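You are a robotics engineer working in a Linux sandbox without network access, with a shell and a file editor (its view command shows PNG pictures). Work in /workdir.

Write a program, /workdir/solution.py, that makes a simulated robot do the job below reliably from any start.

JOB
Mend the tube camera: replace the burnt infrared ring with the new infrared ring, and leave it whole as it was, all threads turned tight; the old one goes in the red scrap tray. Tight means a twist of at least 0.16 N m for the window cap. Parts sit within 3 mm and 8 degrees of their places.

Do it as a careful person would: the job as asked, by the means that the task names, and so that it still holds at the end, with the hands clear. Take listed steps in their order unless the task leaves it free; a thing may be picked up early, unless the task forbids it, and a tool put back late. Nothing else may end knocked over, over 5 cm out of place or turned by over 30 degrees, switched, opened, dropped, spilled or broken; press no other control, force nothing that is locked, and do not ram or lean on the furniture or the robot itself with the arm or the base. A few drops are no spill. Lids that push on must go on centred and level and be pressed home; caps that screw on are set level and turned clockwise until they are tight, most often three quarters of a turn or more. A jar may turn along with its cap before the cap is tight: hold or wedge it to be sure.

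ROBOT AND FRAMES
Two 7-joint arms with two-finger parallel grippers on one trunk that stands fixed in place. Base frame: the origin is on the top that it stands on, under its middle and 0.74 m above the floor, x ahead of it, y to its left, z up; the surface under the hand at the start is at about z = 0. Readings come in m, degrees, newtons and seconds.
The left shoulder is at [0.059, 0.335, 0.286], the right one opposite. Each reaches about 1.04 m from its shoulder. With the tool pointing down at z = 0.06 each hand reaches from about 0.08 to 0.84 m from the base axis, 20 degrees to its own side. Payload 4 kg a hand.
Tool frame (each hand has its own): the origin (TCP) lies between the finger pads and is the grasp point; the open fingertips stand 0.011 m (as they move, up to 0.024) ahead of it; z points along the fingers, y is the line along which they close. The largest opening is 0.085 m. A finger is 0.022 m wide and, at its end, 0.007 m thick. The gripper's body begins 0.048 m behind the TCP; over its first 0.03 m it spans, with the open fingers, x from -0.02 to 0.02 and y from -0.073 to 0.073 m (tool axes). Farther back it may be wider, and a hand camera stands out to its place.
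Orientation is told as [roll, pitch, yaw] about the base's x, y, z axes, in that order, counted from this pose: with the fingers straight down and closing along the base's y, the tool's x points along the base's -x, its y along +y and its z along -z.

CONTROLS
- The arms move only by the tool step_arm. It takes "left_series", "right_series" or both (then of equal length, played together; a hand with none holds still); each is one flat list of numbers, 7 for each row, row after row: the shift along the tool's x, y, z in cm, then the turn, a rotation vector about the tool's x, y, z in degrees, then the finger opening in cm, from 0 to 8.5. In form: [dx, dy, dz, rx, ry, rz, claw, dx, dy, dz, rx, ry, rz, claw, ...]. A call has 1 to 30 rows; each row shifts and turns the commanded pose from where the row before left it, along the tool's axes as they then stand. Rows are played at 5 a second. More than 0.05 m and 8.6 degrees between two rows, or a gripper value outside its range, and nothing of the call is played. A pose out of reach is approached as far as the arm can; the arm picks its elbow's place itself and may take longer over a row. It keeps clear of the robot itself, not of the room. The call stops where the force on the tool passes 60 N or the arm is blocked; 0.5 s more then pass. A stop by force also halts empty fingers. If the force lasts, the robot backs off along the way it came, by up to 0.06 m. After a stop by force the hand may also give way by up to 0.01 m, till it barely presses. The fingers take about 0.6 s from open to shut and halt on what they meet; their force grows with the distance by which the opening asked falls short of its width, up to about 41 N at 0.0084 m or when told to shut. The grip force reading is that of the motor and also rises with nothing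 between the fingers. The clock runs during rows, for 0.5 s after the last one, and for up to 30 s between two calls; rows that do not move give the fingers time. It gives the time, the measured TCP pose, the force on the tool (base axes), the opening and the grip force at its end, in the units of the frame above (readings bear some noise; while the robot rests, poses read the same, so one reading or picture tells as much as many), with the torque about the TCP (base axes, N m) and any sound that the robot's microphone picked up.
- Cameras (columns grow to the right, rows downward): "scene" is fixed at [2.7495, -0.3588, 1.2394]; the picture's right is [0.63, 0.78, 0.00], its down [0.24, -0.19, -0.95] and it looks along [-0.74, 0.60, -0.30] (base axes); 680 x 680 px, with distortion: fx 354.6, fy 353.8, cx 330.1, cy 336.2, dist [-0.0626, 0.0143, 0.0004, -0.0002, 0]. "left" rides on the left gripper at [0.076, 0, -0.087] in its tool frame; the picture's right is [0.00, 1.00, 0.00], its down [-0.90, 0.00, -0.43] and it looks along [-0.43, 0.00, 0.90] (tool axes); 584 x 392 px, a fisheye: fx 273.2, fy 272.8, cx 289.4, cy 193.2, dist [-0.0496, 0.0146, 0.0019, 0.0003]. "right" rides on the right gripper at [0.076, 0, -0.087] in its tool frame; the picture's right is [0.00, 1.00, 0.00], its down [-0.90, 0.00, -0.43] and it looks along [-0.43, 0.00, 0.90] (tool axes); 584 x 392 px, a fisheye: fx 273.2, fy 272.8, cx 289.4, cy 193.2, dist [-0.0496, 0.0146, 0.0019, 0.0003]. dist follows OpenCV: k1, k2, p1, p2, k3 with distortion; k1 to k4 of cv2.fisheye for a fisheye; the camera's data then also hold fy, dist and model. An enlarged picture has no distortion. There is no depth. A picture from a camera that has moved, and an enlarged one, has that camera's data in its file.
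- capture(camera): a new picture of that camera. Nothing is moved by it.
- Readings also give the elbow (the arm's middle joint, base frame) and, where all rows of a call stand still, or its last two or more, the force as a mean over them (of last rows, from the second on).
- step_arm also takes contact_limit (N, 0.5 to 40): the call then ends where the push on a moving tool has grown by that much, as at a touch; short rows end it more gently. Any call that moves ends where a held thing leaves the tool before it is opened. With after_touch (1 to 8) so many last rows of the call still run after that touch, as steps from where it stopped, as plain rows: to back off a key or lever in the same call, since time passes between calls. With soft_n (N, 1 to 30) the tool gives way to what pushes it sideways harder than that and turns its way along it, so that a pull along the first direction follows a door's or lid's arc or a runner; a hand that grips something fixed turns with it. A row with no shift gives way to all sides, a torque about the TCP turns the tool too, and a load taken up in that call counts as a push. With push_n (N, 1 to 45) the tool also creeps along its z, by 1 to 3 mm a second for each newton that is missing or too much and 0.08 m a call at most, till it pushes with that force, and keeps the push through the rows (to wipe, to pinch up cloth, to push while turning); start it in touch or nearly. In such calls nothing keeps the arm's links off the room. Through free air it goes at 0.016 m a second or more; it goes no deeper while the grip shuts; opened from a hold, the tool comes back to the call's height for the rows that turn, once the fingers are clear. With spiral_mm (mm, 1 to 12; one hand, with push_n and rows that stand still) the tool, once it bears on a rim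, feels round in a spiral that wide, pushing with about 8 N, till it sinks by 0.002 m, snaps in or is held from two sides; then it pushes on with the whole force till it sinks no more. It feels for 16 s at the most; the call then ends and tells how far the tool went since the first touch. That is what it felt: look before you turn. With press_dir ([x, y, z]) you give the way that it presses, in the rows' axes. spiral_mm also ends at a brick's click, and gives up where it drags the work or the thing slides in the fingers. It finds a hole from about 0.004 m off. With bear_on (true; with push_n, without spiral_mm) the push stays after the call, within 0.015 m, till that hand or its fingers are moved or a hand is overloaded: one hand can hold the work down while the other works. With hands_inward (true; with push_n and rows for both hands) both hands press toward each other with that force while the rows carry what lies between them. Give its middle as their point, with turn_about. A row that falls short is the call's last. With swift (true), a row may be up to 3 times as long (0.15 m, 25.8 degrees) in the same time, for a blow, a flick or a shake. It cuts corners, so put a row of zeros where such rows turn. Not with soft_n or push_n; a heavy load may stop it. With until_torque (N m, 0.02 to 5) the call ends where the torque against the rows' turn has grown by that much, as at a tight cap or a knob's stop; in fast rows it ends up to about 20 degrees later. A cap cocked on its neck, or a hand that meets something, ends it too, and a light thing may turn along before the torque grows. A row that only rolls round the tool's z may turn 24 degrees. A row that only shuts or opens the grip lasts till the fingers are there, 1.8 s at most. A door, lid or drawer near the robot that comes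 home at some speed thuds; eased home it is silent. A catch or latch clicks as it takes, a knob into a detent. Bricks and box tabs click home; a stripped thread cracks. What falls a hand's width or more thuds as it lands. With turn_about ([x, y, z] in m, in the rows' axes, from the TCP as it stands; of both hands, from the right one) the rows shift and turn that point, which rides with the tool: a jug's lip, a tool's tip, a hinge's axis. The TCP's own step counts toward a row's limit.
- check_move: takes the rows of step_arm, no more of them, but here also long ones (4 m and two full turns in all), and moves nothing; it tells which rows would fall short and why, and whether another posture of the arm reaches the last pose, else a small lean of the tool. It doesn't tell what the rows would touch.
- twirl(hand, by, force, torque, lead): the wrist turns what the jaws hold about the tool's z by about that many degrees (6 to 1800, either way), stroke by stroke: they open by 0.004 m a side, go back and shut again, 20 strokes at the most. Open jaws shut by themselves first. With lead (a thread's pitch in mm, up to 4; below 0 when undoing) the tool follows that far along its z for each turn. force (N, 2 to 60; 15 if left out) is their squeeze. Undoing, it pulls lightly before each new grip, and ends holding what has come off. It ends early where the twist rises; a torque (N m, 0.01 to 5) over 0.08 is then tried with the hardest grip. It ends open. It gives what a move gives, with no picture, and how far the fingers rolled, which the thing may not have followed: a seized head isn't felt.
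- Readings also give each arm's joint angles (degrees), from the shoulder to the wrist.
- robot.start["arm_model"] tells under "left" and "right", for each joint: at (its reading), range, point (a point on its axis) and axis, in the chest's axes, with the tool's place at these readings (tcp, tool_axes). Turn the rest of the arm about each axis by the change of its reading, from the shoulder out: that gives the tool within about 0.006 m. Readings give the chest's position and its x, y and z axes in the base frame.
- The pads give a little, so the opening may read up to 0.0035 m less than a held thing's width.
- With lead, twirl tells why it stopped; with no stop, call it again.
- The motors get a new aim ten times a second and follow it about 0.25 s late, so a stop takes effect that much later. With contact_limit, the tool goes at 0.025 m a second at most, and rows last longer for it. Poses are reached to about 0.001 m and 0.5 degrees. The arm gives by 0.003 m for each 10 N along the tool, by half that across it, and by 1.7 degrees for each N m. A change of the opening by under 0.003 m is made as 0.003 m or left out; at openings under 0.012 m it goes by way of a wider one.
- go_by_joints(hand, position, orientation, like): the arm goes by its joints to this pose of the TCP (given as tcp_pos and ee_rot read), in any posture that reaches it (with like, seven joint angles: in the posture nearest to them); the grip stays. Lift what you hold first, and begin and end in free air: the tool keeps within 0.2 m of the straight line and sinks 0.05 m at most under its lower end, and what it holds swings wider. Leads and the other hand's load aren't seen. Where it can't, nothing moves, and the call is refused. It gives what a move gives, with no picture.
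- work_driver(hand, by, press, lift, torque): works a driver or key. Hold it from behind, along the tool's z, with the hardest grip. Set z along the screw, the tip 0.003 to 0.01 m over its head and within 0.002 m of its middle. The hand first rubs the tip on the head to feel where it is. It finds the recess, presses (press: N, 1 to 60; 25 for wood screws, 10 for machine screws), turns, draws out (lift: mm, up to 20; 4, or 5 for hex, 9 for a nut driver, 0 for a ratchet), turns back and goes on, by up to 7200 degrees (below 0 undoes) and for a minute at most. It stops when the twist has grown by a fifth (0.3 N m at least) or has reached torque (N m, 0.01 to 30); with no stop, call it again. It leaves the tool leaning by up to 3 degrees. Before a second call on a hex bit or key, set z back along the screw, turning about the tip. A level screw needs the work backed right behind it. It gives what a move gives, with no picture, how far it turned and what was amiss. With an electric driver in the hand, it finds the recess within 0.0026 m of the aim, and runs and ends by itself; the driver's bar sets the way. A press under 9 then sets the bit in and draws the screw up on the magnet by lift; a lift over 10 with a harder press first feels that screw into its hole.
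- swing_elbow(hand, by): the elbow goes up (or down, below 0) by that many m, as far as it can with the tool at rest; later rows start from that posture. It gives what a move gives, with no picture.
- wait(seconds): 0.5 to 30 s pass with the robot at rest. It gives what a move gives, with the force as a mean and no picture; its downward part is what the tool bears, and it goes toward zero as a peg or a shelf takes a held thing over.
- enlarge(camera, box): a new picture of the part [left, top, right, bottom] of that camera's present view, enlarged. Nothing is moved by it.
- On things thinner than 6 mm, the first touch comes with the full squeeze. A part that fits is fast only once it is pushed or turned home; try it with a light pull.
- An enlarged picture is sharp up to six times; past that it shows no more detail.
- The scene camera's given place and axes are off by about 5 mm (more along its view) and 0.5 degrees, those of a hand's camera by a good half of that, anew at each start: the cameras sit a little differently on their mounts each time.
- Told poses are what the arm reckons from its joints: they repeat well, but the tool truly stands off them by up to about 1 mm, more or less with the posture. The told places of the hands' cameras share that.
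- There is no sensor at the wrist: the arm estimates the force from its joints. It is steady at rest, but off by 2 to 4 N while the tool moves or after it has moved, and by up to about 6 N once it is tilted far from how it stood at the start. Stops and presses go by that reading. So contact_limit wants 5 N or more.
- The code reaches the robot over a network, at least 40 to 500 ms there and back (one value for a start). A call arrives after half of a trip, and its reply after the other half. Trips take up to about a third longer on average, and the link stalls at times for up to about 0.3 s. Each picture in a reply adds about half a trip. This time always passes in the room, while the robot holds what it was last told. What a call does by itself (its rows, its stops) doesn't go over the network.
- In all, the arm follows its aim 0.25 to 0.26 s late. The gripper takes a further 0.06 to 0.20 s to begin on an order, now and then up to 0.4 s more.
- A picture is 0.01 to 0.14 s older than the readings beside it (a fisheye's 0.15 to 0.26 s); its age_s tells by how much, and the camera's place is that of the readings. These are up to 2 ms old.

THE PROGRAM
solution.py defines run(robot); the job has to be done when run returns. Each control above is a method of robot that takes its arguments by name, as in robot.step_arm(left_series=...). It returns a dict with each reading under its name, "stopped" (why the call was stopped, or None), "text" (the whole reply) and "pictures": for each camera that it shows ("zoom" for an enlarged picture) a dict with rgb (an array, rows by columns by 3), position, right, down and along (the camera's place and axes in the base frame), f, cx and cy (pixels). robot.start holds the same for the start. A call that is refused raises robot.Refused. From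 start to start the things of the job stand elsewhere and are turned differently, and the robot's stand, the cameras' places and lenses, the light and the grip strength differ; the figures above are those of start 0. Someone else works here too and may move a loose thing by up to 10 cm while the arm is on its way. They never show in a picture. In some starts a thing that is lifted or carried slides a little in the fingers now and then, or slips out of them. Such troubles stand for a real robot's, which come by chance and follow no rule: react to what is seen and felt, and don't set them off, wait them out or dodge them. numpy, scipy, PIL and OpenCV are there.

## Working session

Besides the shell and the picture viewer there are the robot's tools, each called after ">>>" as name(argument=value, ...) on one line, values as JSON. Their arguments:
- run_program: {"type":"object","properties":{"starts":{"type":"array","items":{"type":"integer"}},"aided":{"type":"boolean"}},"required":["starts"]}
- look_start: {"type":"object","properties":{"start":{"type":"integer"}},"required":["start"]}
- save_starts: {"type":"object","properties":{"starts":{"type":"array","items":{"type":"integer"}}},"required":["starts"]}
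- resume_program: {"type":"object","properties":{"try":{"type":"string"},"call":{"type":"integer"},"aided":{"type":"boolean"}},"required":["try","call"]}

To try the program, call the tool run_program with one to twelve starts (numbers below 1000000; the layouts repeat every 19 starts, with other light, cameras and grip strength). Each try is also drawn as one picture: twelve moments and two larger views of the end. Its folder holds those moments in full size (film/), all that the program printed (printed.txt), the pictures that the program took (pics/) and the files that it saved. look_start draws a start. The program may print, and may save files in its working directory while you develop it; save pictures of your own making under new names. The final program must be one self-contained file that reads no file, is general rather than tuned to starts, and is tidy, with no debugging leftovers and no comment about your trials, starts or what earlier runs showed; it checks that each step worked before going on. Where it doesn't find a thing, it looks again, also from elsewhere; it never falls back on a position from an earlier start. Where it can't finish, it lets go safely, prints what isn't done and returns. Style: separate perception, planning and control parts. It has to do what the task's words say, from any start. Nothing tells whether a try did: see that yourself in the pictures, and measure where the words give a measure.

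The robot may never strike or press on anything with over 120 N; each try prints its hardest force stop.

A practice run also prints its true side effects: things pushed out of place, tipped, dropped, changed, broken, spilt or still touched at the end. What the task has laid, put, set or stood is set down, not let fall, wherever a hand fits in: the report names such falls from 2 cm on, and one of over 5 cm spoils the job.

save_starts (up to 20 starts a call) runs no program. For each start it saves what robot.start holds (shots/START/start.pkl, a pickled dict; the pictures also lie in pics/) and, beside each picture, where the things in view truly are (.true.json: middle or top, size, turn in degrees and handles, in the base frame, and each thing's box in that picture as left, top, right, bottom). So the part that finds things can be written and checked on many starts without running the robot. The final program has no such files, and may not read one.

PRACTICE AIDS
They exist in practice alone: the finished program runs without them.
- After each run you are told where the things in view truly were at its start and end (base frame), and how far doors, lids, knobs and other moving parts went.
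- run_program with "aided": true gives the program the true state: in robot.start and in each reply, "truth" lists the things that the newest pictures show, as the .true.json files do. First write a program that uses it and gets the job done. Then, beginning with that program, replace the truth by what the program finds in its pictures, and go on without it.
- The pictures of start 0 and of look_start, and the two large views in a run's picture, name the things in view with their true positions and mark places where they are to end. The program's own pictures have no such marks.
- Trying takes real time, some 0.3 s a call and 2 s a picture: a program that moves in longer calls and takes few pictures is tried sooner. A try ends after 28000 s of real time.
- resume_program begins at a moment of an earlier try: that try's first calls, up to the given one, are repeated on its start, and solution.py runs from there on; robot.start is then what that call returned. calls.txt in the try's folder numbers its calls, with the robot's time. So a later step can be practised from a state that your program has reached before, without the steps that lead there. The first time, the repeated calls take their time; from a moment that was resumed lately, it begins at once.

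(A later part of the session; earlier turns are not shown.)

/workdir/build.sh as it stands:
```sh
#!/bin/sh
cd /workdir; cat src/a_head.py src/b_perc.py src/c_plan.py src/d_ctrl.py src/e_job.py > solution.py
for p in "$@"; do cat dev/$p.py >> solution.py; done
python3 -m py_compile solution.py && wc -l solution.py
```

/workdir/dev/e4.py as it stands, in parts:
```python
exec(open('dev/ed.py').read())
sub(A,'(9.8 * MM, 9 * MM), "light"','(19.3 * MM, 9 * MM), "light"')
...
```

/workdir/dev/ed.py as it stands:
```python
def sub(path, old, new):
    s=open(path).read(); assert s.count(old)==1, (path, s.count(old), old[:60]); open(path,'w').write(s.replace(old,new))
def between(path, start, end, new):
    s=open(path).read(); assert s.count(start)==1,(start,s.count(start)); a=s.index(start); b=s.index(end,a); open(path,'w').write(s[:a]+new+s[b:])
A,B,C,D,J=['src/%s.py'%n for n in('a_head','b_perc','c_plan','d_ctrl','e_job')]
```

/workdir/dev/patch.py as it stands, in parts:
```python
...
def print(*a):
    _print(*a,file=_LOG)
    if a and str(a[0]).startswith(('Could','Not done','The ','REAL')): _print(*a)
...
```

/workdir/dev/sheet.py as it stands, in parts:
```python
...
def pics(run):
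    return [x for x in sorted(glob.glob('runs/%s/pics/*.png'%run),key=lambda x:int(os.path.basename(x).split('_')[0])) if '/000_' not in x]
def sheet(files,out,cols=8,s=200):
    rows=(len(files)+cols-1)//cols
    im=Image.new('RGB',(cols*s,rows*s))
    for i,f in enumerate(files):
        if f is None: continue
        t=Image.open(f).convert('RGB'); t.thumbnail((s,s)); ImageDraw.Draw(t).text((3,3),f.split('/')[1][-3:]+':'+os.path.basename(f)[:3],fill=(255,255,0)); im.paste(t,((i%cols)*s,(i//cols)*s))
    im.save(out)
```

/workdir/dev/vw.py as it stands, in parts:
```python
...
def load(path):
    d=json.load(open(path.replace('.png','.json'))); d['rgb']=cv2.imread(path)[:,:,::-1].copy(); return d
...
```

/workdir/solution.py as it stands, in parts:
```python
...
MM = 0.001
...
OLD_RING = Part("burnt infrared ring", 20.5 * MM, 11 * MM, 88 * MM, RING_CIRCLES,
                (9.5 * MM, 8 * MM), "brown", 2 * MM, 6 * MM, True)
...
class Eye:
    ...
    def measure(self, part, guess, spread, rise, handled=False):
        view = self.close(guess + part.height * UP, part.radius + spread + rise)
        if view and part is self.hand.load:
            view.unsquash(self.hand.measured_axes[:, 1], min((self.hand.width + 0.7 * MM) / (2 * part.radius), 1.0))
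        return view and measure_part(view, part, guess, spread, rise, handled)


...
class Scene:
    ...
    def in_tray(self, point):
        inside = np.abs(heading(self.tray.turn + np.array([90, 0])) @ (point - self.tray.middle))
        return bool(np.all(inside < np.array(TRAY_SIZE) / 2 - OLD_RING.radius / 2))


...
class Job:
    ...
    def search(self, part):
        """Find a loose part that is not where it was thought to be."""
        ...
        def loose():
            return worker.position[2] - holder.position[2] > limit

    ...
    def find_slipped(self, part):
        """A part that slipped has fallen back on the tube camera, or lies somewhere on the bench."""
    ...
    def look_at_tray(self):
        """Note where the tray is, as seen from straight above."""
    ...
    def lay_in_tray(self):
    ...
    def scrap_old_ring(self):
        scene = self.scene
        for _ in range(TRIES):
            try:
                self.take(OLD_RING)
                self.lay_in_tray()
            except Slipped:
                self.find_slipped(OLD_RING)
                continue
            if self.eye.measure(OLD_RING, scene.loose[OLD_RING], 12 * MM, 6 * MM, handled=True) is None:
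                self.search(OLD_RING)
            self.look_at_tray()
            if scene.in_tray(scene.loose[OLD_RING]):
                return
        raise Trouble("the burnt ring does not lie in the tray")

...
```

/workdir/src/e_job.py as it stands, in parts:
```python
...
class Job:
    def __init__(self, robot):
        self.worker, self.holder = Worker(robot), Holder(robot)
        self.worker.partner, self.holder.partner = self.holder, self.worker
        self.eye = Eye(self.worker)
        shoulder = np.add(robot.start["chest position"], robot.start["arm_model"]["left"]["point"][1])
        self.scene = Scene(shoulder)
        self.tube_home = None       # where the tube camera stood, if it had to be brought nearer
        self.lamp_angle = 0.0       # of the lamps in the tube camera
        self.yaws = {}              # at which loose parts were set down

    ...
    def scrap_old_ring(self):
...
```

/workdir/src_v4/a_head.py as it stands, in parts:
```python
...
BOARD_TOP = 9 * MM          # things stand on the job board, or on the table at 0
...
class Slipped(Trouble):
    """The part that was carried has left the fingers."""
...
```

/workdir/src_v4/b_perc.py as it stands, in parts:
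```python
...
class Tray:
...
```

```bash
cd /workdir && cat src/b_perc.py
```

```text
# =============================================================================
# Perception
# =============================================================================

class View:
    """A picture of a hand's camera, plain (fisheye) or enlarged (pinhole)."""

    def __init__(self, picture, mount_error=0.0):
        self.image = cv2.GaussianBlur(np.asarray(picture["rgb"], np.float32), (0, 0), 0.7)
        self.eye = np.asarray(picture["position"], float) + mount_error
        self.axes = np.array([picture["right"], picture["down"], picture["along"]], float)
        self.focal = (picture["f"], picture.get("fy", picture["f"]))
        self.middle = (picture["cx"], picture["cy"])
        self.fisheye = picture["dist"] if picture.get("model") == "fisheye" else None

    def colours(self, points):
        """The colours in which an array (rows, columns, 3) of points shows; black outside."""
        u, v = project(points, self.eye, self.axes, self.focal, self.middle, self.fisheye)
        return cv2.remap(self.image, u.astype(np.float32), v.astype(np.float32), cv2.INTER_LINEAR)

    def plan(self, xs, ys, z):
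        """The picture as a map of the level plane at height z: rows along x, columns along y."""
        x, y = np.meshgrid(xs, ys, indexing="ij")
        return self.colours(np.dstack([x, y, np.full_like(x, z)]))

    def unsquash(self, direction, share):
        """Have a thing that is squeezed to a share of its width along a direction show in its own shape."""
        self.axes = self.axes @ (np.eye(3) + (share - 1) * np.outer(direction, direction))

    def onto_level(self, point, z):
        """Where the line of sight through a point meets the height z."""
        return self.eye + (point - self.eye) * (z - self.eye[2]) / (point[2] - self.eye[2])


def project(points, eye, axes, focal, middle, fisheye):
    q = (points - eye) @ axes.T
    if fisheye is None:
        scale = 1 / np.maximum(q[..., 2], 1e-6)
    else:
        r = np.hypot(q[..., 0], q[..., 1]) + 1e-12
        t = np.arctan2(r, q[..., 2])
        scale = t * np.polyval([*fisheye[::-1], 1.0], t * t) / r
    return middle[0] + focal[0] * q[..., 0] * scale, middle[1] + focal[1] * q[..., 1] * scale


@dataclass
class Fix:
    """Where a part was seen."""
    foot: np.ndarray
    axis: np.ndarray
    support: float         # the share of its edges that showed
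    lamp_angle: float = 0.0


def circle_angles(view, foot, side, count):
    """Directions, in degrees, of the part of a circle that shows from this view."""
    if side == "all":
        return np.linspace(0, 360, count, endpoint=False)
    to_eye = view.eye - foot
    middle = np.degrees(np.arctan2(to_eye[1], to_eye[0])) + (0 if side == "near" else 180)
    return middle + np.linspace(-70, 70, max(count * 2 // 5, 4))


def slopes(plan, blur):
    """Relative change of each colour from cell to cell, along x and along y."""
    tone = cv2.GaussianBlur(np.log(plan + 25), (0, 0), blur)
    return np.gradient(tone, axis=0), np.gradient(tone, axis=1)


def outline_match(view, part, xs, ys, z, circles):
    """For each cell of a map: how well edges follow the part's circles if its foot is there."""
    cell = xs[1] - xs[0]
    reach = int(part.radius / cell) + 2
    wide_xs = xs[0] + cell * np.arange(-reach, len(xs) + reach)
    wide_ys = ys[0] + cell * np.arange(-reach, len(ys) + reach)
    middle = np.array([xs.mean(), ys.mean(), z])
    total, count = 0.0, 0
    for height in {circle[1] for circle in circles}:
        gx, gy = slopes(view.plan(wide_xs, wide_ys, z + height), 1.0)
        strength = (gx * gx + gy * gy).sum(axis=2) + 0.03 ** 2
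        field = ((gx * gx - gy * gy).sum(axis=2) / strength, 2 * (gx * gy).sum(axis=2) / strength)
        kernels = np.zeros((2, 2 * reach + 1, 2 * reach + 1), np.float32)
        for radius, _, side in (circle for circle in circles if circle[1] == height):
            angles = circle_angles(view, middle, side, int(12 * radius / cell))
            i, j = np.rint(reach + heading(angles)[:, :2] * radius / cell).astype(int).T
            for kernel, weights in zip(kernels, heading(2 * angles).T):
                np.add.at(kernel, (i, j), weights)
            count += len(angles)
        total = total + sum(cv2.filter2D(f, -1, k) for f, k in zip(field, kernels))
    return total[reach:-reach, reach:-reach] / count


def edge_points(view, foot, frame, circle, width):
    """The strongest edge across a circle, all along it: (points, whether each is a true edge)."""
    radius, height, side = circle
    angles = circle_angles(view, foot, side, int(np.clip(radius / (0.25 * MM), 32, 96)))
    out, along = heading(angles) @ frame.T, heading(angles + 90) @ frame.T
    step = 0.1 * MM
    across = np.arange(-width - 2 * step, width + 2.5 * step, step)
    lines = foot + height * frame[:, 2] + out[:, None] * (radius + across)[None, :, None]
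    profile = np.mean([view.colours(lines + s * MM * along[:, None]) for s in (-0.5, -0.25, 0, 0.25, 0.5)], axis=0)
    profile = cv2.GaussianBlur(profile, (9, 1), 1.3, borderType=cv2.BORDER_REPLICATE)
    change = np.linalg.norm(profile[:, 2:] - profile[:, :-2], axis=2)
    rows, peak = np.arange(len(angles)), 1 + change[:, 1:-1].argmax(axis=1)
    before, top, after = (change[rows, peak + k] for k in (-1, 0, 1))
    bend = np.minimum(before - 2 * top + after, -1e-6)
    shift = across[peak + 1] + step * np.clip(0.5 * (before - after) / bend, -0.5, 0.5)
    real = (top >= np.maximum(before, after)) & (top > 0.018 * (profile.mean(axis=(1, 2)) + 25))
    return foot + height * frame[:, 2] + out * (radius + shift)[:, None], real


def fit_part(view, part, foot, free_height=True, free_lean=False):
    """Refine a part's place, and if asked its lean, until its circles lie on the picture's edges."""
    free = np.array([True, True, free_height, free_lean, free_lean])
    state = np.array([*(foot / MM), 0.0, 0.0])

    def unpack(values):
        full = state.copy()
        full[free] = values
        return full[:3] * MM, Rotation.from_rotvec([full[3], full[4], 0], degrees=True).as_matrix()

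    def misses(values, rays, radii, heights):
        place, frame = unpack(values)
        middles = place + heights[:, None] * frame[:, 2] - view.eye
        hits = rays * ((middles @ frame[:, 2]) / (rays @ frame[:, 2]))[:, None]
        return (np.linalg.norm(hits - middles, axis=1) - radii) / MM

    support = 0.0
    for width in (1.3 * MM, 1.0 * MM, 0.7 * MM):
        found = [edge_points(view, *unpack(state[free]), circle, width) for circle in part.circles]
        real = np.concatenate([flags for _, flags in found])
        if real.sum() < 12:
            return Fix(foot, UP, 0.0)
        rays = np.concatenate([points for points, _ in found])[real] - view.eye
        sizes = np.concatenate([[circle[:2]] * len(flags) for circle, (_, flags) in zip(part.circles, found)])[real]
        result = least_squares(misses, state[free], args=(rays, *sizes.T), loss="cauchy", f_scale=0.15)
        state[free] = result.x
        support = np.sum(np.abs(result.fun) < 0.28) / len(real)
    place, frame = unpack(state[free])
    return Fix(place, frame[:, 2], support)


def has_tint(view, part, foot):
    """Whether a part's face shows in that part's colour, if it stands there."""
    around = heading(np.linspace(0, 360, 60, endpoint=False))[None]
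    top = foot + part.face[1] * UP
    face = np.median(view.colours(top + around * part.face[0])[0], axis=0) + 10
    ground = np.percentile(view.colours(top + around * (part.radius + 12 * MM))[0].mean(axis=1), 70) + 10
    red, green, blue = np.log(face)
    hue, brightness = red - green, face.mean() / ground
    return {"green": hue < -0.18 and green > blue, "brown": 0.06 < hue < 0.7, "any": True,
            "dark": abs(hue) < 0.17 and brightness < 0.85, "light": abs(hue) < 0.13 and brightness > 0.5}[part.tint]


def lamp_angle(view, part, foot):
    """Direction of one of the evenly spaced lamps (or their windows) on a ring."""
    angles = np.arange(0, 360, 2.0)
    top = foot + part.height * UP
    face = np.median(view.colours(foot + part.face[1] * UP + heading(angles)[None] * part.face[0])[0], axis=0)
    unlike = np.linalg.norm(view.colours(top + heading(angles)[None] * LAMP_RADIUS)[0] - face, axis=1)
    wave = np.sum(np.minimum(unlike, np.percentile(unlike, 75)) * np.exp(1j * LAMP_COUNT * np.radians(angles)))
    return np.degrees(np.angle(wave)) / LAMP_COUNT


def measure_part(view, part, guess, spread, rise, handled=False):
    """A part's place in an enlarged picture, up to spread aside and rise over or under the guess; or None.

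    A part that is being handled may have slid up or down and may lean, but it is taken to be level and at the
    guess's height unless it clearly is not.
    """
    cell = 0.5 * MM
    steps = np.arange(-spread, spread + cell / 2, cell)
    top = guess + part.height * UP
    layers = int(np.ceil(rise / (0.03 * (view.eye[2] - top[2]))))
    starts = []
    for z in guess[2] + np.linspace(-rise, rise, 2 * layers + 1):
        middle = top if handled else view.onto_level(top, z + part.height)
        match = outline_match(view, part, middle[0] + steps, middle[1] + steps, z, part.circles)
        i, j = np.unravel_index(match.argmax(), match.shape)
        starts.append(np.array([middle[0] + steps[i], middle[1] + steps[j], z]))
    fits = [(0.0, fit_part(view, part, start, rise > 0)) for start in starts]
    if handled:
        fits += [(-0.08, fit_part(view, part, fit.foot, True, True)) for _, fit in fits]
        fits = [entry for entry in fits if gap(entry[1].foot, guess) < spread + 3 * MM]
        fits.append((0.08, fit_part(view, part, starts[layers], False)))
    fix = max(fits, key=lambda entry: entry[0] + entry[1].support)[1]
    if fix.support < 0.5 or not (handled or has_tint(view, part, fix.foot)):
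        return None
    if part.lamps:
        fix.lamp_angle = lamp_angle(view, part, fix.foot)
    return fix


TABLE_XS = np.arange(0.28, 0.76, MM)
TABLE_YS = np.arange(-0.42, 0.46, MM)


def likely_places(view, part, z, taken, count=3):
    """The places in a wide picture, other than those taken, that look most like the part standing at height z."""
    circles = [circle for circle in part.circles if circle[2] == "all"]
    if part is CAP:
        circles.append((CAP.radius, CAP.height, "all"))
    match = outline_match(view, part, TABLE_XS, TABLE_YS, z, circles)
    peaks = np.argwhere((match == cv2.dilate(match, np.ones((25, 25)))) & (match > 0.25))
    places = []
    for i, j in sorted(peaks, key=lambda peak: -match[tuple(peak)])[:40]:
        foot = np.array([TABLE_XS[i], TABLE_YS[j], z])
        if has_tint(view, part, foot) and all(gap(foot, other) > 10 * MM for other in taken):
            places.append(foot)
    return places[:count]


@dataclass
class Tray:
    middle: np.ndarray     # of its rim
    turn: float            # direction of its long sides


def find_tray(view, tolerance):
    """The red patch that has the tray's size, to within a share of tolerance."""
    z = BOARD_TOP + TRAY_HEIGHT
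    tone = np.log(view.plan(TABLE_XS, TABLE_YS, z) + 10)
    red = (tone[..., 0] - tone[..., 1] > 0.4) & (tone[..., 1] - tone[..., 2] < 0.2)
    red = cv2.morphologyEx(red.astype(np.uint8), cv2.MORPH_OPEN, np.ones((3, 3)))
    red = cv2.morphologyEx(red, cv2.MORPH_CLOSE, np.ones((9, 9)))
    best = None
    for contour in cv2.findContours(red, cv2.RETR_EXTERNAL, cv2.CHAIN_APPROX_NONE)[0]:
        (j, i), (width, length), angle = cv2.minAreaRect(contour)
        error = np.abs(np.sort([width, length]) * MM / TRAY_SIZE - 1).max()
        if error < tolerance and cv2.contourArea(contour) > 0.5 * width * length:
            tolerance = error
            best = Tray(np.array([TABLE_XS[0] + i * MM, TABLE_YS[0] + j * MM, z]),
                        90 - angle if width > length else -angle)
    return best


def bare_ground(view):
    """A map of where the view shows plain grey board or table, with no edge and nothing on it."""
    plan = view.plan(TABLE_XS, TABLE_YS, BOARD_TOP / 2)
    gx, gy = slopes(plan, 2.5)
    tone = cv2.GaussianBlur(np.log(plan + 10), (0, 0), 1.5)
    taken = np.sqrt((gx * gx + gy * gy).sum(axis=2)) > 0.016
    taken |= (tone[..., 0] - tone[..., 2] > 0.18) | (tone.mean(axis=2) < np.log(72))
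    return cv2.dilate(taken.astype(np.uint8), np.ones((7, 7))) == 0


class Eye:
    """The camera of a hand."""

    def __init__(self, hand):
        self.hand = hand
        picture = hand.robot.start["pictures"][hand.side]
        self.size = np.array(picture["rgb"].shape[1::-1])
        self.model = View(picture)
        self.offset = hand.measured_axes.T @ (self.model.eye - hand.position)
        self.axes = self.model.axes @ hand.measured_axes
        self.mount_error = np.zeros(3)      # in the tool's axes

    def take(self, control, key, **arguments):
        self.hand.call("wait", seconds=0.5)
        picture = self.hand.call_camera(control, **arguments)[key]
        return View(picture, self.hand.measured_axes @ self.mount_error)

    def wide(self):
        return self.take("capture", self.hand.side)

    def close(self, middle, radius):
        """An enlarged view of a level disc, or None if that is out of sight."""
        tool = self.hand.measured_axes
        rim = middle + radius * heading(np.arange(0, 360, 30))
        pixels = np.array(project(rim, self.hand.position + tool @ self.offset, self.axes @ tool.T,
                                  self.model.focal, self.model.middle, self.model.fisheye))
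        centre = (pixels.min(axis=1) + pixels.max(axis=1)) / 2
        if np.any(centre < 0) or np.any(centre > self.size):
            return None
        half = np.clip(np.ptp(pixels, axis=1).max() / 2, 48, self.size.min() / 2)
        centre = np.clip(centre, half, self.size - half)
        return self.take("enlarge", "zoom", box=[int(v) for v in (*(centre - half), *(centre + half))])

    def measure(self, part, guess, spread, rise, handled=False):
        view = self.close(guess + part.height * UP, part.radius + spread + rise)
        if view and part is self.hand.load:
            view.unsquash(self.hand.measured_axes[:, 1], min((self.hand.width + 0.7 * MM) / (2 * part.radius), 1.0))
        return view and measure_part(view, part, guess, spread, rise, handled)
```

```bash
cd /workdir && cat src/d_ctrl.py; ls; ls -t runs 2>/dev/null | head -5; cat dev/sheet.py
```

```text
# =============================================================================
# Control
# =============================================================================

TOUCH_FORCE = 6.0           # N
GIVE = 0.7 * MM             # of a stretched arm, up or down, for each newton


class Hand:
    """An arm with its gripper. Rows are steps from the pose last told, so it keeps track of that aim."""

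    def __init__(self, robot, side):
        self.robot, self.side, self.reply = robot, side, robot.start
        self.aim, self.axes = self.position, self.measured_axes
        self.opening = min(self.width, FULL_OPENING)
        self.load = None
        self.partner = None     # the other hand
        self.snaps = 0          # that were heard during its calls

    def reading(self, name):
        return np.array(self.reply[f"{self.side}_{name}"])

    @property
    def position(self):
        return self.reading("tcp_pos")

    @property
    def measured_axes(self):
        return Rotation.from_euler("xyz", self.reading("ee_rot"), degrees=True).as_matrix() @ downward(0.0)

    @property
    def width(self):
        return float(self.reading("grip_width"))

    @property
    def force(self):
        return self.reading("ft_force")

    def call(self, control, **arguments):
        self.reply = self.partner.reply = getattr(self.robot, control)(**arguments)
        self.snaps += any("heard" in line and "snap" in line for line in self.reply["text"].splitlines())
        if self.reply["stopped"]:
            self.partner.aim = self.partner.position        # a stop halts both arms where they are
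        return self.reply["stopped"]

    def call_camera(self, control, **arguments):
        return getattr(self.robot, control)(camera=self.side, **arguments)["pictures"]

    def track(self):
        """Draw the aim toward the readings of an unloaded arm: a little, or all the way if it is clearly off."""
        if np.linalg.norm(self.force) > TOUCH_FORCE:
            return
        shift = self.position - self.aim
        turn = Rotation.from_matrix(self.measured_axes @ self.axes.T).as_rotvec(degrees=True)
        self.aim = self.aim + shift * (1.0 if np.linalg.norm(shift) > 2.5 * MM else 0.25)
        turn = turn * (1.0 if np.linalg.norm(turn) > 1.5 else 0.25)
        self.axes = Rotation.from_rotvec(turn, degrees=True).as_matrix() @ self.axes

    def play(self, rows, **options):
        series = [float(value) for row in rows for value in (*row, self.opening * 100)]
        return self.call("step_arm", **{f"{self.side}_series": series}, **options)

    def move(self, position, axes=None, step=0.04, **options):
        """Go straight to a pose. Returns why the move was stopped, or None."""
        shift = position - self.aim
        turn = Rotation.from_matrix(self.axes.T @ (self.axes if axes is None else axes)).as_rotvec(degrees=True)
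        count = int(np.ceil(max(np.linalg.norm(shift) / step, np.linalg.norm(turn) / 8, 1)))
        stopped = None
        for first in range(0, count, 30):
            rows = []
            for _ in range(min(30, count - first)):
                rows.append([*(self.axes.T @ shift / count * 100), *(turn / count)])
                self.aim = self.aim + shift / count
                self.axes = self.axes @ Rotation.from_rotvec(turn / count, degrees=True).as_matrix()
            stopped = self.play(rows, **options)
            if stopped:
                self.aim = self.aim + shift * ((self.position - self.aim) @ shift) / max(shift @ shift, 1e-12)
                break
        self.track()
        if self.load and not self.holds():
            part, self.load = self.load, None
            raise Slipped(f"the {part.name} slipped out of the fingers")
        return stopped

    def glide(self, position, axes=None, step=0.04):
        """A move through free air."""
        stopped = self.move(position, axes, step)
        if not stopped and np.linalg.norm(self.position - position) > 3 * MM:
            stopped = self.move(position, axes, step)
        if stopped or np.linalg.norm(self.position - position) > 8 * MM:
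            raise Trouble(f"the {self.side} hand fell short of its goal ({stopped})")

    def get_ready(self):
        """Go to the waiting place, in the arm's usual posture whichever posture it starts from."""
        position, yaw, posture = self.READY
        try:
            self.call("go_by_joints", hand=self.side, position=position, orientation=[0, 0, yaw], like=posture)
            self.aim, self.axes = self.position, self.measured_axes
        except self.robot.Refused:
            self.glide(np.array(position), downward(yaw))

    def feel(self, position, step=3 * MM):
        """Go slowly toward a position, up to a touch. Returns whether it touched."""
        return self.move(position, step=step, contact_limit=TOUCH_FORCE) is not None

    def grip(self, opening):
        self.opening = opening
        self.play([[0] * 6] * 3)

    def holds(self):
        return self.reading("grasp_force") > 1.0 and self.width > 0.015

    def release(self, opening):
        self.load = None
        self.grip(opening)
        self.track()


class Worker(Hand):
    """The left hand, which works from above."""

    READY = ([0.47, 0.05, 0.30], 0.0, [25, 28, -12, 72, 5, 80, 140])

    def __init__(self, robot):
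        super().__init__(robot, "left")

    @property
    def yaw(self):
        """Counted on through whole turns, by the last joint."""
        rough = 145 - self.reading("joint angles")[6]
        return rough + wrap(np.degrees(np.arctan2(-self.axes[1, 0], -self.axes[0, 0])) - rough)

    @property
    def droop(self):
        """How far the fingers, or what they hold, reach under the TCP."""
        return hang(self.load) + 5 * MM if self.load else fingertip_reach(self.opening)

    def go(self, position, yaw):
        start, start_yaw = self.aim, self.yaw
        legs = int(abs(yaw - start_yaw) // 170) + 1
        for share in np.arange(1, legs + 1) / legs:
            self.glide(start + share * (position - start), downward(start_yaw + share * (yaw - start_yaw)))

    def push(self, force):
        """Press down with that force, then ease off."""
        self.play([[0] * 6] * 20, push_n=force)
        for _ in range(8):
            if self.force[2] < 3:
                break
            self.move(self.aim + 0.7 * GIVE * self.force[2] * UP, step=3 * MM)
        self.aim = at_height(self.aim, self.position[2])

    def twirl(self, by, **options):
        """Turn the held cap along its thread. Returns why that ended, or None if it is to go on."""
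        stopped = self.call("twirl", hand=self.side, by=by, lead=float(np.sign(by) * THREAD_PITCH / MM), **options)
        self.track()
        self.opening = min(self.width, FULL_OPENING)
        return stopped


class Holder(Hand):
    """The right hand, which holds the tube camera's body from the side."""

    READY = ([0.44, -0.36, 0.28], -90.0, [-15, 12, -10, 97, 2, 70, 85])

    def __init__(self, robot):
        super().__init__(robot, "right")

    def place_for(self, tube, back=0.0, up=0.0):
        return tube + np.array([0.0, -4 * MM - back, BODY_GRIP_HEIGHT + up])

    def regrip(self):
        """Let the body stand freely, and take hold of it anew. Returns whether it is between the fingers."""
        self.release(BODY_WIDTH + 12 * MM)
        self.aim, self.axes = self.position, self.measured_axes
        self.move(at_height(self.aim, BOARD_TOP + BODY_GRIP_HEIGHT), sideways())
        return self.clasp()

    def clasp(self):
        self.grip(0.0)
        return abs(self.width - BODY_WIDTH) < 4 * MM

    def withdraw(self):
        """Open, and go back and up, clear of the body."""
        self.release(FULL_OPENING)
        self.move(self.aim + np.array([0.0, -0.08, 5 * MM]), step=0.015)
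        self.move(self.aim + np.array([0.0, -0.06, 0.09]))
__pycache__
build.sh
dev
final_v1.py
final_v2.py
pics
runs
shots
solution.py
src
src_v1
src_v2
src_v3
src_v4
start0
030_start3814
030_start3806
030_start3816
030_start3812
030_start3817
import glob,os
from PIL import Image, ImageDraw
def pics(run):
    return [x for x in sorted(glob.glob('runs/%s/pics/*.png'%run),key=lambda x:int(os.path.basename(x).split('_')[0])) if '/000_' not in x]
def sheet(files,out,cols=8,s=200):
    rows=(len(files)+cols-1)//cols
    im=Image.new('RGB',(cols*s,rows*s))
    for i,f in enumerate(files):
        if f is None: continue
        t=Image.open(f).convert('RGB'); t.thumbnail((s,s)); ImageDraw.Draw(t).text((3,3),f.split('/')[1][-3:]+':'+os.path.basename(f)[:3],fill=(255,255,0)); im.paste(t,((i%cols)*s,(i//cols)*s))
    im.save(out)
```

```bash
cd /workdir && python3 - <<'EOF'
exec(open('dev/ed.py').read())
sub(J,'''                self.lay_in_tray()
            except Slipped:
                self.find_slipped(OLD_RING)
                continue
            if self.eye.measure(OLD_RING, scene.loose[OLD_RING], 12 * MM, 6 * MM, handled=True) is None:
                self.search(OLD_RING)
            self.look_at_tray()
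            if scene.in_tray(scene.loose[OLD_RING]):
                return
''','''                self.lay_in_tray()
                if self.eye.measure(OLD_RING, scene.loose[OLD_RING], 12 * MM, 6 * MM, handled=True) is None:
                    self.search(OLD_RING)
            except Slipped:
                self.find_slipped(OLD_RING)
            if OLD_RING in scene.loose:
                self.look_at_tray()
                if scene.in_tray(scene.loose[OLD_RING]):
                    return
''')
EOF
./build.sh && cp solution.py final_v3.py && diff final_v2.py final_v3.py
```

```text
1308 solution.py
1198a1199,1200
>                 if self.eye.measure(OLD_RING, scene.loose[OLD_RING], 12 * MM, 6 * MM, handled=True) is None:
>                     self.search(OLD_RING)
1201,1206c1203,1206
<                 continue
<             if self.eye.measure(OLD_RING, scene.loose[OLD_RING], 12 * MM, 6 * MM, handled=True) is None:
<                 self.search(OLD_RING)
<             self.look_at_tray()
<             if scene.in_tray(scene.loose[OLD_RING]):
<                 return
---
>             if OLD_RING in scene.loose:
>                 self.look_at_tray()
>                 if scene.in_tray(scene.loose[OLD_RING]):
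>                     return
```

>>> run_program(starts=[3807], aided=false)

```text
start 3807: the program ran to its end; ended at 693 s after 316 calls; force stops 0; side effects: none; picture: runs/031_start3807/film.png
truly, at the start (base frame, m): tube camera middle [0.602, -0.066, 0.067], turned 89.0 degrees; new infrared ring middle [0.521, 0.126, 0.015], turned 28.0 degrees; window cap middle [0.602, -0.066, 0.111], turned 89.0 degrees; sun shade middle [0.602, -0.066, 0.111], turned 89.0 degrees; red scrap tray top [0.44, -0.018, 0.013], turned -165.0 degrees; red scrap tray middle [0.44, -0.018, 0.02], turned -165.0 degrees; tube camera leaflet middle [0.203, 0.029, 0.133], turned 86.0 degrees; grey job board middle [0.534, -0.034, 0.005], turned 91.0 degrees
truly, at the end (base frame, m): tube camera middle [0.603, -0.065, 0.067], turned 88.0 degrees; new infrared ring middle [0.603, -0.065, 0.103], turned 0.0 degrees; lamp diffuser middle [0.603, -0.065, 0.113], turned 91.0 degrees; lens collar middle [0.603, -0.065, 0.123], turned 88.0 degrees; window cap middle [0.603, -0.065, 0.111], turned 26.0 degrees; sun shade middle [0.603, -0.065, 0.111], turned 88.0 degrees; burnt infrared ring middle [0.44, -0.018, 0.019], turned -31.0 degrees; red scrap tray top [0.44, -0.017, 0.013], turned -165.0 degrees; grey job board middle [0.534, -0.033, 0.005], turned 91.0 degrees; red scrap tray middle [0.44, -0.017, 0.02], turned -165.0 degrees; tube camera leaflet middle [0.203, 0.029, 0.133], turned 86.0 degrees
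The tube camera is mended and the burnt ring lies in the scrap tray.
```

```bash
cd /workdir && cmp solution.py final_v3.py && for r in runs/*_start3807; do echo $r; awk '{print $0}' $r/calls.txt | grep -c capture; grep -c enlarge $r/calls.txt; grep -c twirl $r/calls.txt; wc -l $r/calls.txt; done; head -5 runs/031_start3807/calls.txt | cut -c1-200
```

```text
runs/030_start3807
6
37
2
259 runs/030_start3807/calls.txt
runs/031_start3807
5
49
5
316 runs/031_start3807/calls.txt
1 3.4 s go_by_joints
2 5.3 s go_by_joints
3 6.1 s step_arm
4 7.2 s wait
5 7.3 s capture
```

View /workdir/runs/031_start3807/film.png

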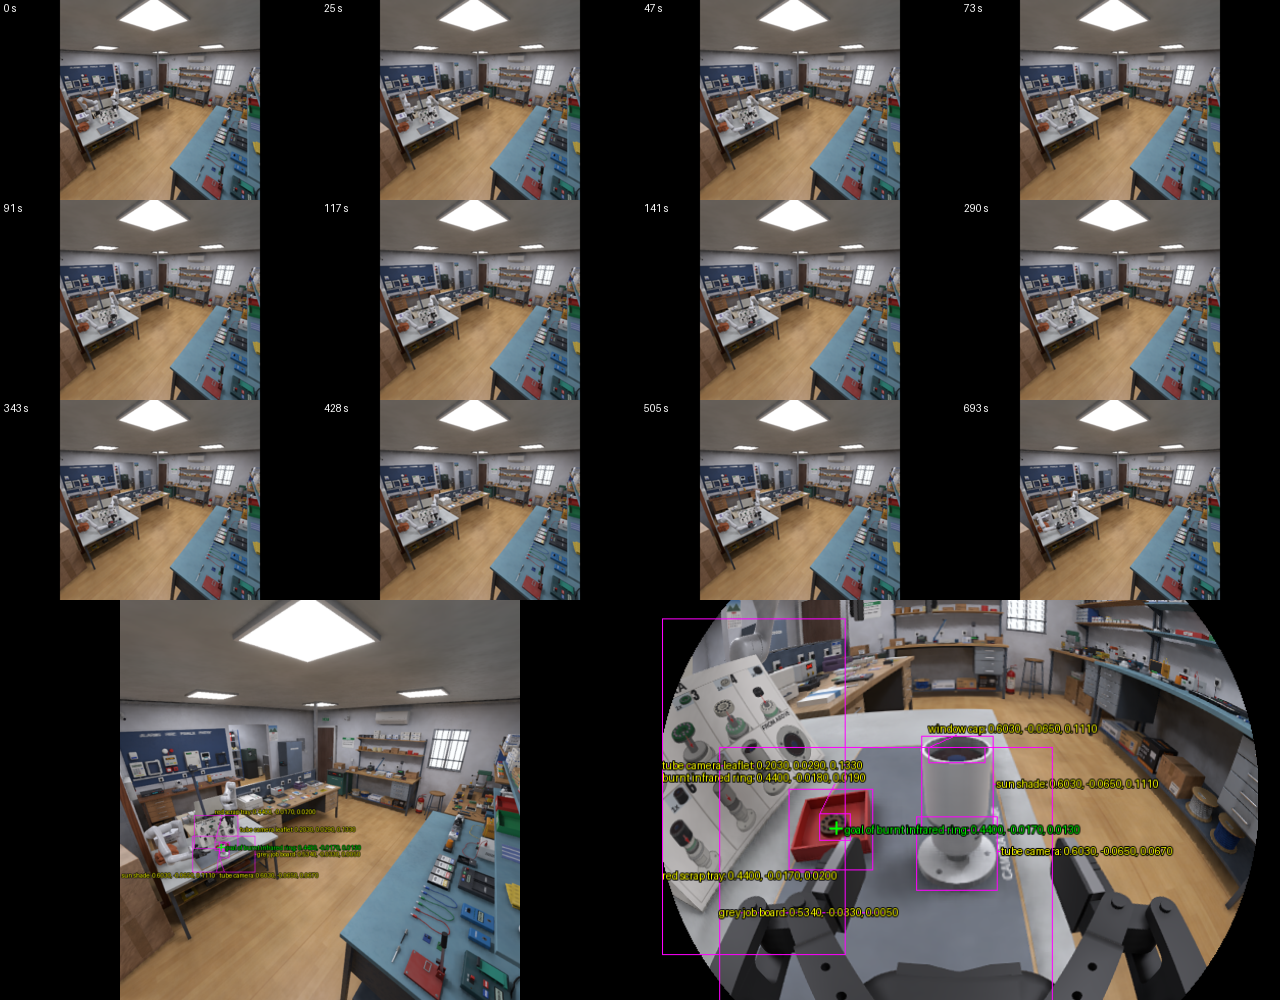

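```bash
cd /workdir && python3 - <<'EOF'
exec(open('dev/sheet.py').read())
p=pics('031_start3807'); print(len(p))
sheet(p,'pics/v3807b.png',9,150)
EOF
sed -n 165,259p runs/030_start3807/calls.txt | awk '{printf "%s:%s:%s ", $1,$2,$4}'; echo; ls runs/030_start3807/pics/*.png | tail -22 | xargs -n1 basename | tr '\n' ' '; ls dev
```

```text
54
165:357.9:wait 166:358.0:enlarge 167:359.0:step_arm 168:362.6:step_arm 169:363.4:step_arm 170:364.8:step_arm 171:365.8:step_arm 172:366.8:step_arm 173:368.2:step_arm 174:369.3:wait 175:369.4:capture 176:371.2:step_arm 177:372.0:step_arm 178:373.9:step_arm 179:375.0:wait 180:375.1:enlarge 181:378.3:step_arm 182:379.4:wait 183:379.4:capture 184:380.7:wait 185:380.8:enlarge 186:384.3:step_arm 187:386.1:step_arm 188:387.2:wait 189:387.3:enlarge 190:388.2:step_arm 191:390.6:step_arm 192:391.6:step_arm 193:392.8:step_arm 194:394.8:step_arm 195:396.0:wait 196:396.1:enlarge 197:397.0:step_arm 198:399.5:step_arm 199:400.5:step_arm 200:402.4:step_arm 201:404.4:step_arm 202:405.6:wait 203:405.6:enlarge 204:406.6:step_arm 205:409.2:step_arm 206:410.2:step_arm 207:412.4:step_arm 208:414.4:step_arm 209:415.5:wait 210:415.6:enlarge 211:416.6:step_arm 212:419.1:step_arm 213:420.1:step_arm 214:423.2:step_arm 215:425.4:step_arm 216:426.5:wait 217:426.6:enlarge 218:427.6:step_arm 219:430.3:step_arm 220:431.3:step_arm 221:432.5:step_arm 222:434.5:step_arm 223:435.6:wait 224:435.9:enlarge 225:436.8:step_arm 226:439.4:step_arm 227:440.4:step_arm 228:442.2:step_arm 229:444.2:step_arm 230:445.3:wait 231:445.4:enlarge 232:446.3:step_arm 233:448.8:step_arm 234:449.8:step_arm 235:453.8:step_arm 236:455.8:step_arm 237:456.9:wait 238:457.0:enlarge 239:457.9:step_arm 240:460.4:step_arm 241:461.4:step_arm 242:462.4:step_arm 243:464.6:step_arm 244:465.7:wait 245:465.8:enlarge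 246:466.7:step_arm 247:469.2:step_arm 248:470.2:step_arm 249:471.6:step_arm 250:473.8:step_arm 251:474.9:wait 252:475.0:enlarge 253:475.9:step_arm 254:478.5:step_arm 255:479.9:step_arm 256:481.6:step_arm 257:483.0:step_arm 258:484.8:step_arm 259:486.1:step_arm 
153_zoom.png 163_zoom.png 171_zoom.png 180_left.png 187_zoom.png 190_left.png 192_zoom.png 197_zoom.png 206_left.png 211_zoom.png 215_left.png 217_zoom.png 221_zoom.png 228_zoom.png 236_zoom.png 243_zoom.png 251_zoom.png 258_zoom.png 265_zoom.png 273_zoom.png 280_zoom.png 288_zoom.png base.py
base2.py
dataset.py
e1.py
e2.py
e3.py
e4.py
ed.py
h1.py
h2.py
h3.py
h4.py
h5.py
h6.py
h7.py
layouts.py
meas.py
mont.py
patch.py
sheet.py
short.py
stat.py
stats.py
t1.py
t2.py
t3.py
t4.py
t5.py
t6.py
t7.py
t8.py
t9.py
vw.py
x1.py
```

View /workdir/pics/v3807b.png

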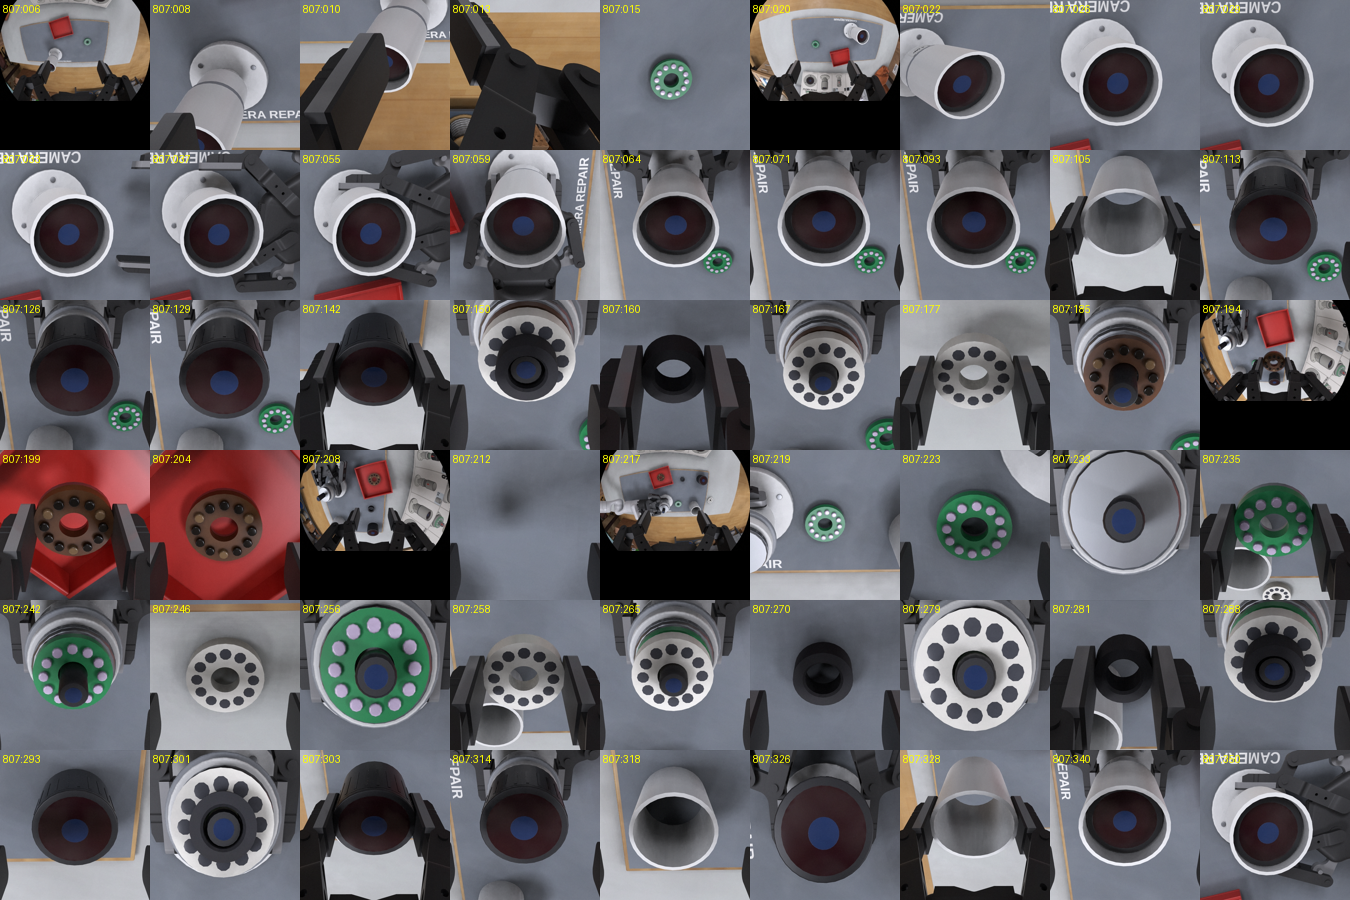

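```bash
cd /workdir && cat > dev/h8.py <<'EOF'


def run(robot):
    job = Job(robot)
    scene = job.scene
    scene.tube, scene.tube_held, scene.built_in = np.array([0.603, -0.065, BOARD_TOP]), True, []
    scene.tray = Tray(np.array([0.44, -0.018, 0.031]), 105.0)
    job.holder.opening = 0.0
    takes = []
    def take(part):
        takes.append(part.name)
        if len(takes) == 1:
            raise Slipped("as it did")
        Job.take(job, part)
    job.take = take
    job.scrap_old_ring()
    print("takes", takes, "ring", scene.loose[OLD_RING], "tray", scene.tray, "in tray", scene.in_tray(scene.loose[OLD_RING]))
EOF
./build.sh h8
```

```text
1325 solution.py
```

>>> resume_program(try="030_start3807", call=177, aided=false)

```text
start 3807: the program crashed; ended at 372 s after 0 calls; force stops 0; side effects: tube base is still touched; picture: runs/032_start3807/film.png
truly, at the start (base frame, m): tube camera middle [0.602, -0.066, 0.067], turned 89.0 degrees; new infrared ring middle [0.521, 0.126, 0.015], turned 28.0 degrees; window cap middle [0.602, -0.066, 0.111], turned 89.0 degrees; sun shade middle [0.602, -0.066, 0.111], turned 89.0 degrees; red scrap tray top [0.44, -0.018, 0.013], turned -165.0 degrees; red scrap tray middle [0.44, -0.018, 0.02], turned -165.0 degrees; tube camera leaflet middle [0.203, 0.029, 0.133], turned 86.0 degrees; grey job board middle [0.534, -0.034, 0.005], turned 91.0 degrees
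truly, at the end (base frame, m): tube camera middle [0.583, 0.001, 0.067], turned 89.0 degrees; new infrared ring middle [0.521, 0.126, 0.015], turned 28.0 degrees; lens collar middle [0.453, 0.096, 0.015], turned 89.0 degrees; window cap middle [0.446, 0.198, 0.031], turned -96.0 degrees; sun shade middle [0.616, 0.175, 0.041], turned 88.0 degrees; burnt infrared ring middle [0.454, 0.009, 0.019], turned -3.0 degrees; red scrap tray top [0.44, -0.018, 0.013], turned -165.0 degrees; grey job board middle [0.534, -0.034, 0.005], turned 91.0 degrees; red scrap tray middle [0.44, -0.018, 0.02], turned -165.0 degrees; tube camera leaflet middle [0.203, 0.029, 0.133], turned 86.0 degrees
Traceback (most recent call last):
  File "solution.py", line 1312, in run
    job = Job(robot)
  File "solution.py", line 776, in __init__
    self.eye = Eye(self.worker)
               ~~~^^^^^^^^^^^^^
  File "solution.py", line 347, in __init__
    picture = hand.robot.start["pictures"][hand.side]
              ~~~~~~~~~~~~~~~~~~~~~~~~~~~~^^^^^^^^^^^
KeyError: 'left'
```

```bash
cd /workdir && python3 - <<'EOF'
import pickle,glob
f=sorted(glob.glob('shots/*/start.pkl'))[0]
s=pickle.load(open(f,'rb')); print(f, s['arm_model']['left']['point'][1], s['chest position'])
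p=s['arm_model']['left']['point'][1]
t=open('dev/h8.py').read()
t=t.replace('''    job = Job(robot)
''','''    robot.start["pictures"] = robot.capture(camera="left")["pictures"]
    robot.start.setdefault("arm_model", {"left": {"point": [None, %r]}})
    robot.start.setdefault("chest position", [0.0, 0.0, 0.286])
    job = Job(robot)
'''%(list(map(float,p)),)).replace('[0.603, -0.065, BOARD_TOP]','[0.583, 0.001, BOARD_TOP]')
open('dev/h8.py','w').write(t)
EOF
./build.sh h8
```

```text
shots/0/start.pkl [0.0594, 0.3353, 0.0] [0.0, -0.0001, 0.2859]
1328 solution.py
```

>>> resume_program(try="030_start3807", call=177, aided=false)

```text
start 3807: the program ran to its end; ended at 386 s after 12 calls; force stops 0; side effects: tube base is still touched; picture: runs/033_start3807/film.png
truly, at the start (base frame, m): tube camera middle [0.602, -0.066, 0.067], turned 89.0 degrees; new infrared ring middle [0.521, 0.126, 0.015], turned 28.0 degrees; window cap middle [0.602, -0.066, 0.111], turned 89.0 degrees; sun shade middle [0.602, -0.066, 0.111], turned 89.0 degrees; red scrap tray top [0.44, -0.018, 0.013], turned -165.0 degrees; red scrap tray middle [0.44, -0.018, 0.02], turned -165.0 degrees; tube camera leaflet middle [0.203, 0.029, 0.133], turned 86.0 degrees; grey job board middle [0.534, -0.034, 0.005], turned 91.0 degrees
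truly, at the end (base frame, m): tube camera middle [0.583, 0.0, 0.067], turned 89.0 degrees; new infrared ring middle [0.521, 0.126, 0.015], turned 28.0 degrees; lamp diffuser middle [0.578, 0.294, 0.005], turned 89.0 degrees; lens collar middle [0.453, 0.096, 0.015], turned 89.0 degrees; window cap middle [0.446, 0.198, 0.031], turned -96.0 degrees; sun shade middle [0.616, 0.175, 0.041], turned 88.0 degrees; burnt infrared ring middle [0.454, 0.009, 0.019], turned -3.0 degrees; red scrap tray top [0.44, -0.018, 0.013], turned -165.0 degrees; grey job board middle [0.534, -0.034, 0.005], turned 91.0 degrees; red scrap tray middle [0.44, -0.018, 0.02], turned -165.0 degrees; tube camera leaflet middle [0.203, 0.029, 0.133], turned 86.0 degrees
takes ['burnt infrared ring'] ring [0.45327692 0.00838563 0.01495661] tray Tray(middle=array([ 0.44155463, -0.01928214,  0.031     ]), turn=-75.46554565429688) in tray True
```

```bash
cd /workdir && ./build.sh && cmp solution.py final_v3.py && echo clean
```

```text
1308 solution.py
clean
```

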